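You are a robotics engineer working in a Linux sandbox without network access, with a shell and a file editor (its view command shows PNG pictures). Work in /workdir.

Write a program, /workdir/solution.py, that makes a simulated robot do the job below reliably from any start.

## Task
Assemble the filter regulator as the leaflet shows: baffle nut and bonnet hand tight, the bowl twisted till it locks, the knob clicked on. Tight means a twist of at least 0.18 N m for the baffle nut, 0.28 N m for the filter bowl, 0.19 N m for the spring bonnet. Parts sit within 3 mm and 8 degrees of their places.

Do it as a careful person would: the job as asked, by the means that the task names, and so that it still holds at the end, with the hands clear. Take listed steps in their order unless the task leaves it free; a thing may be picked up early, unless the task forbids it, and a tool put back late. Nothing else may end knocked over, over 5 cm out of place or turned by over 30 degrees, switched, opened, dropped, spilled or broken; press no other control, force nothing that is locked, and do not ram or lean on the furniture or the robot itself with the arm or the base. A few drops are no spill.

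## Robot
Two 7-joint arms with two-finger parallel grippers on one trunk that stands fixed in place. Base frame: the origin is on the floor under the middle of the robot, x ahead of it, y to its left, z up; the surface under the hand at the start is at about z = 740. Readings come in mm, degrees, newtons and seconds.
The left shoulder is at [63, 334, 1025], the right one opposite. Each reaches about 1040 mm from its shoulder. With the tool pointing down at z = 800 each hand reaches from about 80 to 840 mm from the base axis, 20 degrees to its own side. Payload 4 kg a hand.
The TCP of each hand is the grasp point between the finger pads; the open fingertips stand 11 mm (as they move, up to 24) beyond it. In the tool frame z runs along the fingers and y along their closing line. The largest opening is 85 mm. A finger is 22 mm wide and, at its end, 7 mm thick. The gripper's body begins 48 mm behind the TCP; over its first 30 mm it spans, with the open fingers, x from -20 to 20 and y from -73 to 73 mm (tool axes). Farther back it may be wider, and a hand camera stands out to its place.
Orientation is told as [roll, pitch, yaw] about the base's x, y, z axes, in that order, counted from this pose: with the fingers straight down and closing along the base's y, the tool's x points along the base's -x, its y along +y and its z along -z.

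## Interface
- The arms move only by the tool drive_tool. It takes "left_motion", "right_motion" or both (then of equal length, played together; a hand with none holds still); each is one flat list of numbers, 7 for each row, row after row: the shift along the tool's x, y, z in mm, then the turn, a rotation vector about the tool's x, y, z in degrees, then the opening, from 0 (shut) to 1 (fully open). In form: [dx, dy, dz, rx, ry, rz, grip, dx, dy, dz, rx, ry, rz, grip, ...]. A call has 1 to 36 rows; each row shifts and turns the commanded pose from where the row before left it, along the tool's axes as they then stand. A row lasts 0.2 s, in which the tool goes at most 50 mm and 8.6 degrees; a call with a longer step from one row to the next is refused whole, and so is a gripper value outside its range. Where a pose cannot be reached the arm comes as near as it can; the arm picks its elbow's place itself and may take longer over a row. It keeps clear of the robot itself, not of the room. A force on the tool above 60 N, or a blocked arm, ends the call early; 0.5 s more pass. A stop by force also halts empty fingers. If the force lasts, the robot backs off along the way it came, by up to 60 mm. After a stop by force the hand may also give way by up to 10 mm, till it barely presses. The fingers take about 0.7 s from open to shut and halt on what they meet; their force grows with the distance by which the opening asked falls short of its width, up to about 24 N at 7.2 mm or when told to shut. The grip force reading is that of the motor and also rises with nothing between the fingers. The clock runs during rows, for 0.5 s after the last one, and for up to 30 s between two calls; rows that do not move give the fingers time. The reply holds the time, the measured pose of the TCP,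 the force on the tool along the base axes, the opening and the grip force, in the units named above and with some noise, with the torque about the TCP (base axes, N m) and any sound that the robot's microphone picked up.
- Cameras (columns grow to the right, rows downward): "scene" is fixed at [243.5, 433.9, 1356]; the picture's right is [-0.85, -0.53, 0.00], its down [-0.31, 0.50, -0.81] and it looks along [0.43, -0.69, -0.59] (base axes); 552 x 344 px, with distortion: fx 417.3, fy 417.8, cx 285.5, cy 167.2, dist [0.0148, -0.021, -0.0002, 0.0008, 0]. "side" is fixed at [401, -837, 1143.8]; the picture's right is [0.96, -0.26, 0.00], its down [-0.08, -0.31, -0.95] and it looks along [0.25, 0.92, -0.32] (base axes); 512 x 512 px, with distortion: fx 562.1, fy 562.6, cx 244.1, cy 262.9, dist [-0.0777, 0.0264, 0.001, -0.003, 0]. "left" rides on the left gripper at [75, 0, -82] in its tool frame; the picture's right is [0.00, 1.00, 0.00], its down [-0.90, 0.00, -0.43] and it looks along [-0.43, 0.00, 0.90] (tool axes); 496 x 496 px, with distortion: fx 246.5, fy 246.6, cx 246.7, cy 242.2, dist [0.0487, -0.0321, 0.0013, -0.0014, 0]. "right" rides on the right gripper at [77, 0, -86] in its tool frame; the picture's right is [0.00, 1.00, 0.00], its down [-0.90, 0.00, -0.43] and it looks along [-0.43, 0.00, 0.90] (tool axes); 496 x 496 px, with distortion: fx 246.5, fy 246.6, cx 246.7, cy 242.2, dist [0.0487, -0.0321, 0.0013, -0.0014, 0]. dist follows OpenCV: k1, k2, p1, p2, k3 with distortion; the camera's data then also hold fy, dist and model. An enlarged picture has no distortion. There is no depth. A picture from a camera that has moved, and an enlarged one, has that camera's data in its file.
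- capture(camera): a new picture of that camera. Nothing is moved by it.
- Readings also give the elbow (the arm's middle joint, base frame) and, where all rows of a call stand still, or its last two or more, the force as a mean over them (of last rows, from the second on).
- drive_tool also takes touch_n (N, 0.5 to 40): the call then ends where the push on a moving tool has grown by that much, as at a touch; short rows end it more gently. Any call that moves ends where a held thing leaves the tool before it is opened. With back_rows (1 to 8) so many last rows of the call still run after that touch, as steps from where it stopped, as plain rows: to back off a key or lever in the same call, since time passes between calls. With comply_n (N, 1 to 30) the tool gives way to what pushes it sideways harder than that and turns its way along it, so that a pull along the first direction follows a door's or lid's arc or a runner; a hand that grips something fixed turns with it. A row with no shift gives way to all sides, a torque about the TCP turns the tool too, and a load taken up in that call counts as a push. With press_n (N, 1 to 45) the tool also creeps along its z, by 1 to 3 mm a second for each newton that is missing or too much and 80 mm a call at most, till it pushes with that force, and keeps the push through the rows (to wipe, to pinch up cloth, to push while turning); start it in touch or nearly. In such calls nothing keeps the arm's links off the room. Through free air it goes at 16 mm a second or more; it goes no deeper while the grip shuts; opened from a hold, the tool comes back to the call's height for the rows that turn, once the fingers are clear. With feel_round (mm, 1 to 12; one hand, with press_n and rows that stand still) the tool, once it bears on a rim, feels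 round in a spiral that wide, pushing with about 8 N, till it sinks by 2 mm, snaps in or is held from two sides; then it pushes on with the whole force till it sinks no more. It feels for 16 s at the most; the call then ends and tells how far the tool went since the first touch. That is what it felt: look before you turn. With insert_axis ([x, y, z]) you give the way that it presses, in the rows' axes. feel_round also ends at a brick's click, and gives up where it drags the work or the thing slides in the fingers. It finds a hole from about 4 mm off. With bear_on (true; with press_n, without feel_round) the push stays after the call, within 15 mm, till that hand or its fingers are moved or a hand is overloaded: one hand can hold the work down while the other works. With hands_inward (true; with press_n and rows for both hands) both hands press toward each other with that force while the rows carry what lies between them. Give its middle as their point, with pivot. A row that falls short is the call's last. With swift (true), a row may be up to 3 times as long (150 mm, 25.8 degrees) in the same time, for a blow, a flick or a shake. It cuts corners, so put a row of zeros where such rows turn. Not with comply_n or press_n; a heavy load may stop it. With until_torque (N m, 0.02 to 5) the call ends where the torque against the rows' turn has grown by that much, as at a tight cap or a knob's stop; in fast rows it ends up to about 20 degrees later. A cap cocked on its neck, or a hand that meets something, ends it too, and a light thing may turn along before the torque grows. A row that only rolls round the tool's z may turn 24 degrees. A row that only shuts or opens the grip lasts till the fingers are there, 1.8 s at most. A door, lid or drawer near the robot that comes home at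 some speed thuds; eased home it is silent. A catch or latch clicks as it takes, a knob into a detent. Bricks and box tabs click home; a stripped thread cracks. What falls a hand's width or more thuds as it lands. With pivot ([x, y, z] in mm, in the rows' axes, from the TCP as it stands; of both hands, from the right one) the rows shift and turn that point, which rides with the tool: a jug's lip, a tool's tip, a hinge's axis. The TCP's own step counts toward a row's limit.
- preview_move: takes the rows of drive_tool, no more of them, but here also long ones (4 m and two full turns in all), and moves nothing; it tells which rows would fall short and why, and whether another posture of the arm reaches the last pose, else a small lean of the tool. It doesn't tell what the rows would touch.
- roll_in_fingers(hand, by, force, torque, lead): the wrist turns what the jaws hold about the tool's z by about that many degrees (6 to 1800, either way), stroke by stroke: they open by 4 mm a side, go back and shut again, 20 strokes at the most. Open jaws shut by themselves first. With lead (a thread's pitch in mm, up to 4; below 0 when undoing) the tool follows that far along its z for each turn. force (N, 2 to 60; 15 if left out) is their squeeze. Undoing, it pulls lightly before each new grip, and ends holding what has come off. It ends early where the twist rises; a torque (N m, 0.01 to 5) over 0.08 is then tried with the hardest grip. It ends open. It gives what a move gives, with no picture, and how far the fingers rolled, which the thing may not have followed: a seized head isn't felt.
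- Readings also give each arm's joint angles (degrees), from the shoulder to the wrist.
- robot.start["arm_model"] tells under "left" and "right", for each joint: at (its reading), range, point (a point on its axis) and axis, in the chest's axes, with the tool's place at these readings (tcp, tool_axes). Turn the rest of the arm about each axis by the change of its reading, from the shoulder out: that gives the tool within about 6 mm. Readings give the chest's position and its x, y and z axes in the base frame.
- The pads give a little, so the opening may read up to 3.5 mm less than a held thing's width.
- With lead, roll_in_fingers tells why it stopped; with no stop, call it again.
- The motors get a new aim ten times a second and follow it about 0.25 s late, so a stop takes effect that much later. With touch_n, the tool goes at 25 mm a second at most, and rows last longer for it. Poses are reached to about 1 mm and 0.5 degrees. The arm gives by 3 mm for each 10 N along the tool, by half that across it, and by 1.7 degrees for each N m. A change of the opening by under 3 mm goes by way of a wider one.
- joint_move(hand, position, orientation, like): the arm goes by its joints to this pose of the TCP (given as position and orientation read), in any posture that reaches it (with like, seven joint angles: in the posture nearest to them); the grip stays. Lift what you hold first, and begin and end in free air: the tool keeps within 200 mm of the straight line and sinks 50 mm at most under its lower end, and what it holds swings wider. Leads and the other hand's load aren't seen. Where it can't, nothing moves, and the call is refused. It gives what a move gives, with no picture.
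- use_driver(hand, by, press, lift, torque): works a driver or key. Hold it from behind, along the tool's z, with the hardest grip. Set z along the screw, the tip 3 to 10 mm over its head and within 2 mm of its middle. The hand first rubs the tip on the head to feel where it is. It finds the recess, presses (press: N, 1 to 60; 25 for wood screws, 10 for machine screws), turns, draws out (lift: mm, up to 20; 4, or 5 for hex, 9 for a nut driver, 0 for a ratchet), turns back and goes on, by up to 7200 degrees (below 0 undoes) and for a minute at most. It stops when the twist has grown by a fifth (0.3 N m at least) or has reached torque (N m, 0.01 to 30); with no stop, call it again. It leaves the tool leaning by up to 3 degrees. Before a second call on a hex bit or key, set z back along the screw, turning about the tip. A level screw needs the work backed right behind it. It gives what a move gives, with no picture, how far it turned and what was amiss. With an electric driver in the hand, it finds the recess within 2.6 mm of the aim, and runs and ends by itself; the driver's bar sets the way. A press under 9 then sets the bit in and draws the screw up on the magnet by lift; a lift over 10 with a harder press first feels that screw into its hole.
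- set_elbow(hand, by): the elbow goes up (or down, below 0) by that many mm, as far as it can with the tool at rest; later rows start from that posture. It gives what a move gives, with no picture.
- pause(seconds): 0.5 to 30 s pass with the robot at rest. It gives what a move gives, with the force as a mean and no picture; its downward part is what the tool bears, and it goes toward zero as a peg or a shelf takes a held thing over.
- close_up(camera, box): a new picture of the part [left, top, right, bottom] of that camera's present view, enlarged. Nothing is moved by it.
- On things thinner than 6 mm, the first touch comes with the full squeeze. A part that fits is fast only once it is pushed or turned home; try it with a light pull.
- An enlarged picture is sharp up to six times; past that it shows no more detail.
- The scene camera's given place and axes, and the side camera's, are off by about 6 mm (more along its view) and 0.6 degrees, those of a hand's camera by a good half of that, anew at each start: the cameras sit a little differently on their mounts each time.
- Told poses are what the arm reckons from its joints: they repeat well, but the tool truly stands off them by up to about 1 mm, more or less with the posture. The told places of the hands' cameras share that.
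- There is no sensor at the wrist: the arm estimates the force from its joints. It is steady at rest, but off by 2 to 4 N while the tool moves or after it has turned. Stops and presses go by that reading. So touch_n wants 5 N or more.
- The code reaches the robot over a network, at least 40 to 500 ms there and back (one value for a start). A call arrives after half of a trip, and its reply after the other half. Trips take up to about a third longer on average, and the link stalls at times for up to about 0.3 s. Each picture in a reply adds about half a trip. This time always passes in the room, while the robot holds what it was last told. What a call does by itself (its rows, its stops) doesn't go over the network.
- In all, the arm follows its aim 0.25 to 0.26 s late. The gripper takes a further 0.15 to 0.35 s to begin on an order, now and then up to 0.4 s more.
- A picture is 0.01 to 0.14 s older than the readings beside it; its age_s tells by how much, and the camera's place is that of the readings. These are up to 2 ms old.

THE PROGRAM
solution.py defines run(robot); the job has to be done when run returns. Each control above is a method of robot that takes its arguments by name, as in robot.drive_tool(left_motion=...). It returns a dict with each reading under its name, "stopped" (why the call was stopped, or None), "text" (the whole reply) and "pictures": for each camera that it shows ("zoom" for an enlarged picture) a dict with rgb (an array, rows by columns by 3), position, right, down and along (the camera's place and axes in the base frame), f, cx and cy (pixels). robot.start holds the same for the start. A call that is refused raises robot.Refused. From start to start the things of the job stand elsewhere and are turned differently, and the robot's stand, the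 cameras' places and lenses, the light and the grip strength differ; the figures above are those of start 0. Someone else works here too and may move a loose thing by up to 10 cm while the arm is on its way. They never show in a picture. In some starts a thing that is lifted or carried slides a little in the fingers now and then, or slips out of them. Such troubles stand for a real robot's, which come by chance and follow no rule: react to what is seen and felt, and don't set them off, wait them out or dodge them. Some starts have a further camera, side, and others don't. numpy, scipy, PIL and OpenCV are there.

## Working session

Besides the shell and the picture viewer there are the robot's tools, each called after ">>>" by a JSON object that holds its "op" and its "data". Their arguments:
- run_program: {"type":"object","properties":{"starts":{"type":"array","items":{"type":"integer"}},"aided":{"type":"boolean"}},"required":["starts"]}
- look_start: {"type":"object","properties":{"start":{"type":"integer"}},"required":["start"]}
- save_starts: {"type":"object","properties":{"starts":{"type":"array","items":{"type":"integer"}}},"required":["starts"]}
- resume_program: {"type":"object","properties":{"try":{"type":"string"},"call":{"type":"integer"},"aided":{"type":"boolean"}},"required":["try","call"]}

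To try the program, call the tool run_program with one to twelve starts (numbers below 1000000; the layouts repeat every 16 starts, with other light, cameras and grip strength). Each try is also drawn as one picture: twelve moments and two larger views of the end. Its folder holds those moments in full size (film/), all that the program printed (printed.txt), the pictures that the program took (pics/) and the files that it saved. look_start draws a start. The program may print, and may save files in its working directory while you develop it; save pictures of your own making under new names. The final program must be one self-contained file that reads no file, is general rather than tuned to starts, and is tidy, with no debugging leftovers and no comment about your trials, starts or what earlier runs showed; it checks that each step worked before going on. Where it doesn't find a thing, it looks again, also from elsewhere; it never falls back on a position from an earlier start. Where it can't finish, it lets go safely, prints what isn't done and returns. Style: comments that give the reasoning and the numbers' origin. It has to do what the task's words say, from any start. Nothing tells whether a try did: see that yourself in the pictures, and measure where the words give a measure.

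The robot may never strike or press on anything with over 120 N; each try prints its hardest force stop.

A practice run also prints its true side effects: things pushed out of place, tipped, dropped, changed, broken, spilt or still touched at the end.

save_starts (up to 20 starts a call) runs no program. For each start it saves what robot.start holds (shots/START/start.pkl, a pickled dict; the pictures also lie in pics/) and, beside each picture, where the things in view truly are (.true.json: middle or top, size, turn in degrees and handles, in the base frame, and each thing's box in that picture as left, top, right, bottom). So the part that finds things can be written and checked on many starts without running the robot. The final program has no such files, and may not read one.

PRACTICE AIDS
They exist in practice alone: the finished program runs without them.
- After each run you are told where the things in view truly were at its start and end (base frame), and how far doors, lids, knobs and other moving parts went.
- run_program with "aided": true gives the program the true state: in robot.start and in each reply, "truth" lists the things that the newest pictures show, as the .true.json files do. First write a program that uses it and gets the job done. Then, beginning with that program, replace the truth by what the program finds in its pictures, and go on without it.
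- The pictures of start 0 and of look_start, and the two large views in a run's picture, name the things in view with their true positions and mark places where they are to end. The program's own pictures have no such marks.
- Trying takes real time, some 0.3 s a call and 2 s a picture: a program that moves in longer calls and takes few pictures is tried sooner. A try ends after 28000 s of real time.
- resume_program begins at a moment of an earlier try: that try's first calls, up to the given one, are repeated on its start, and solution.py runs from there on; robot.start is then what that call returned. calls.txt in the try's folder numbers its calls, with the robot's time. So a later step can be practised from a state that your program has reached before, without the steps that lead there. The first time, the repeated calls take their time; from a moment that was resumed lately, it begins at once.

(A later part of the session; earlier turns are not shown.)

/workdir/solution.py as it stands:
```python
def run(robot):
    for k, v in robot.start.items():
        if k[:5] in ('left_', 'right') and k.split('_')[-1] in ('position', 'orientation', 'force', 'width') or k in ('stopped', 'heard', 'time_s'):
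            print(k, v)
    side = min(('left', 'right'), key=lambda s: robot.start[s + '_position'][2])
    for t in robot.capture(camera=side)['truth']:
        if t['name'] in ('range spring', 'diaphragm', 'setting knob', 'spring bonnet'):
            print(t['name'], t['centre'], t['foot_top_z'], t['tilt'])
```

>>> {"op": "resume_program", "data": {"try": "051_start168", "call": 513, "aided": true}}

```text
start 168: the program ran to its end; ended at 1172 s after 1 calls; force stops 0; side effects: fr knob is still touched; picture: runs/053_start168/film.png
truly, at the start (base frame, mm): regulator head middle [690.0, 90.0, 783.0], turned -162.0 degrees; swirl ring middle [749.0, 194.0, 746.0], turned -111.0 degrees; filter element middle [566.0, -33.0, 756.0], turned 8.0 degrees; valve poppet middle [555.0, 74.0, 749.0], turned 64.0 degrees; diaphragm middle [625.0, -25.0, 748.0], turned 177.0 degrees; range spring middle [552.0, 158.0, 756.0], turned -57.0 degrees; baffle nut middle [727.0, 253.0, 745.0], turned 94.0 degrees; filter bowl middle [632.0, 242.0, 781.0], turned -170.0 degrees; spring bonnet middle [589.0, -226.0, 765.0], turned 75.0 degrees; setting knob middle [727.0, -172.0, 751.0], turned 49.0 degrees; switching valve middle [595.0, -498.0, 773.0], turned -90.0 degrees; coil spring middle [588.0, 350.0, 747.0], turned 120.0 degrees; switching valve middle [683.0, -498.0, 773.0], turned -90.0 degrees; coil spring middle [592.0, 400.0, 747.0], turned 50.0 degrees; cylinder cap middle [664.0, 316.0, 744.0], turned -55.0 degrees; switching valve middle [595.0, -562.0, 773.0], turned -90.0 degrees
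truly, at the end (base frame, mm): regulator head middle [610.0, 100.0, 783.0], turned -91.0 degrees; swirl ring middle [610.0, 140.0, 782.0], turned -107.0 degrees; filter element middle [610.0, 140.0, 801.0], turned 7.0 degrees; valve poppet middle [610.0, 60.0, 767.0], turned 112.0 degrees; diaphragm middle [610.0, 61.0, 784.0], turned 132.0 degrees; range spring middle [610.0, 61.0, 796.0], turned -37.0 degrees; baffle nut middle [611.0, 140.0, 822.0], turned 78.0 degrees; filter bowl middle [611.0, 140.0, 817.0], turned 100.0 degrees; spring bonnet middle [610.0, 61.0, 802.0], turned -105.0 degrees; setting knob middle [610.0, 61.0, 827.0], turned 49.0 degrees; cylinder cap middle [664.0, 316.0, 744.0], turned -55.0 degrees; cylinder cap middle [742.0, 316.0, 744.0], turned 15.0 degrees; coil spring middle [588.0, 350.0, 747.0], turned 120.0 degrees; coil spring middle [588.0, 450.0, 747.0], turned -20.0 degrees; coil spring middle [592.0, 400.0, 747.0], turned 50.0 degrees; coil spring middle [592.0, 500.0, 747.0], turned -90.0 degrees
stopped None
time_s 1171.3
left_position [439.5, 419.7, 1020.2]
left_orientation [0.1, -0.1, -0.2]
left_wrist_force [-0.8, -2.2, 0.4]
left_width 85.3
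left_grip_force 0.0
right_position [611.2, 60.0, 845.9]
right_orientation [0.1, 0.1, 0.1]
right_wrist_force [-6.4, -3.6, 11.6]
right_width 32.3
right_grip_force 41.0
heard snap
diaphragm [610.0, 61.0, 784.0] [776.0, 793.0] 0
range spring [610.0, 61.0, 796.0] [780.0, 812.0] 0
spring bonnet [610.0, 60.0, 802.0] [776.0, 827.0] 0
setting knob [610.0, 61.0, 827.0] [816.0, 838.0] 0
```

>>> {"op": "resume_program", "data": {"try": "051_start168", "call": 515, "aided": true}}

```text
start 168: the program ran to its end; ended at 1176 s after 1 calls; force stops 0; side effects: none; picture: runs/054_start168/film.png
truly, at the start (base frame, mm): regulator head middle [690.0, 90.0, 783.0], turned -162.0 degrees; swirl ring middle [749.0, 194.0, 746.0], turned -111.0 degrees; filter element middle [566.0, -33.0, 756.0], turned 8.0 degrees; valve poppet middle [555.0, 74.0, 749.0], turned 64.0 degrees; diaphragm middle [625.0, -25.0, 748.0], turned 177.0 degrees; range spring middle [552.0, 158.0, 756.0], turned -57.0 degrees; baffle nut middle [727.0, 253.0, 745.0], turned 94.0 degrees; filter bowl middle [632.0, 242.0, 781.0], turned -170.0 degrees; spring bonnet middle [589.0, -226.0, 765.0], turned 75.0 degrees; setting knob middle [727.0, -172.0, 751.0], turned 49.0 degrees; switching valve middle [595.0, -498.0, 773.0], turned -90.0 degrees; coil spring middle [588.0, 350.0, 747.0], turned 120.0 degrees; switching valve middle [683.0, -498.0, 773.0], turned -90.0 degrees; coil spring middle [592.0, 400.0, 747.0], turned 50.0 degrees; cylinder cap middle [664.0, 316.0, 744.0], turned -55.0 degrees; switching valve middle [595.0, -562.0, 773.0], turned -90.0 degrees
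truly, at the end (base frame, mm): regulator head middle [610.0, 100.0, 783.0], turned -91.0 degrees; swirl ring middle [610.0, 140.0, 782.0], turned -107.0 degrees; filter element middle [610.0, 140.0, 801.0], turned 7.0 degrees; baffle nut middle [611.0, 140.0, 822.0], turned 78.0 degrees; filter bowl middle [611.0, 140.0, 817.0], turned 100.0 degrees; spring bonnet middle [610.0, 60.0, 802.0], turned -105.0 degrees; setting knob middle [610.0, 60.0, 827.0], turned 49.0 degrees; cylinder cap middle [664.0, 316.0, 744.0], turned -55.0 degrees; cylinder cap middle [742.0, 316.0, 744.0], turned 15.0 degrees; coil spring middle [588.0, 350.0, 747.0], turned 120.0 degrees; coil spring middle [588.0, 450.0, 747.0], turned -20.0 degrees; coil spring middle [592.0, 400.0, 747.0], turned 50.0 degrees; coil spring middle [592.0, 500.0, 747.0], turned -90.0 degrees; regulator leaflet middle [941.0, -10.0, 873.0], turned -90.0 degrees; thin piston middle [592.0, 560.0, 750.0], turned -90.0 degrees; cylinder cap middle [660.0, 388.0, 744.0], turned -90.0 degrees
stopped None
time_s 1174.8
left_position [439.9, 419.7, 1020.0]
left_orientation [0.1, -0.1, -0.2]
left_wrist_force [0.2, -1.8, 1.0]
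left_width 85.3
left_grip_force 0.1
right_position [611.2, 60.1, 846.4]
right_orientation [0.1, 0.1, 0.0]
right_wrist_force [-1.2, -0.1, -1.9]
right_width 48.3
right_grip_force 0.0
spring bonnet [610.0, 60.0, 802.0] [776.0, 827.0] 0
setting knob [610.0, 60.0, 827.0] [816.0, 838.0] 0
```

```bash
cd /workdir && cp dev/final_047.py solution.py && cmp solution.py runs/051_start179/solution.py && cmp solution.py runs/047_start156/solution.py && echo identical && python3 -c "import solution; print(solution.run)" && cat runs/047_start*/printed.txt runs/051_start*/printed.txt | grep -v "is tight" | sort | uniq -c && for p in nut bowl bonnet; do grep -h "$p is tight" runs/047_start*/printed.txt runs/051_start*/printed.txt | sort | head -1; done
```

```text
identical
<function run at 0x7f47a050fec0>
      1 Looking again: the baffle nut does not show in its place on the head.
      1 Looking again: the baffle nut is not where it was.
      1 Looking again: the baffle nut slipped out of the fingers.
      1 Looking again: the diaphragm is not where it was.
      1 Looking again: the filter bowl is not where it was.
      2 Looking again: the filter element does not show in its place on the head.
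      2 Looking again: the filter element is not where it was.
      2 Looking again: the filter element slipped out of the fingers.
      1 Looking again: the range spring does not go on.
      1 Looking again: the range spring is not where it was.
      1 Looking again: the right hand fell short of its aim.
      1 Looking again: the spring bonnet does not show in its place on the head.
      1 Looking again: the spring bonnet is not where it was.
      1 Looking again: the spring bonnet slipped out of the fingers.
      1 Looking again: the valve poppet is not where it was.
     24 The filter regulator is assembled.
      1 While backing off, the right hand fell short of its aim.
The baffle nut is tight: 0.25 N m measured, 0.18 asked.
The filter bowl is tight: 0.44 N m measured, 0.28 asked.
The spring bonnet is tight: 0.31 N m measured, 0.19 asked.
```

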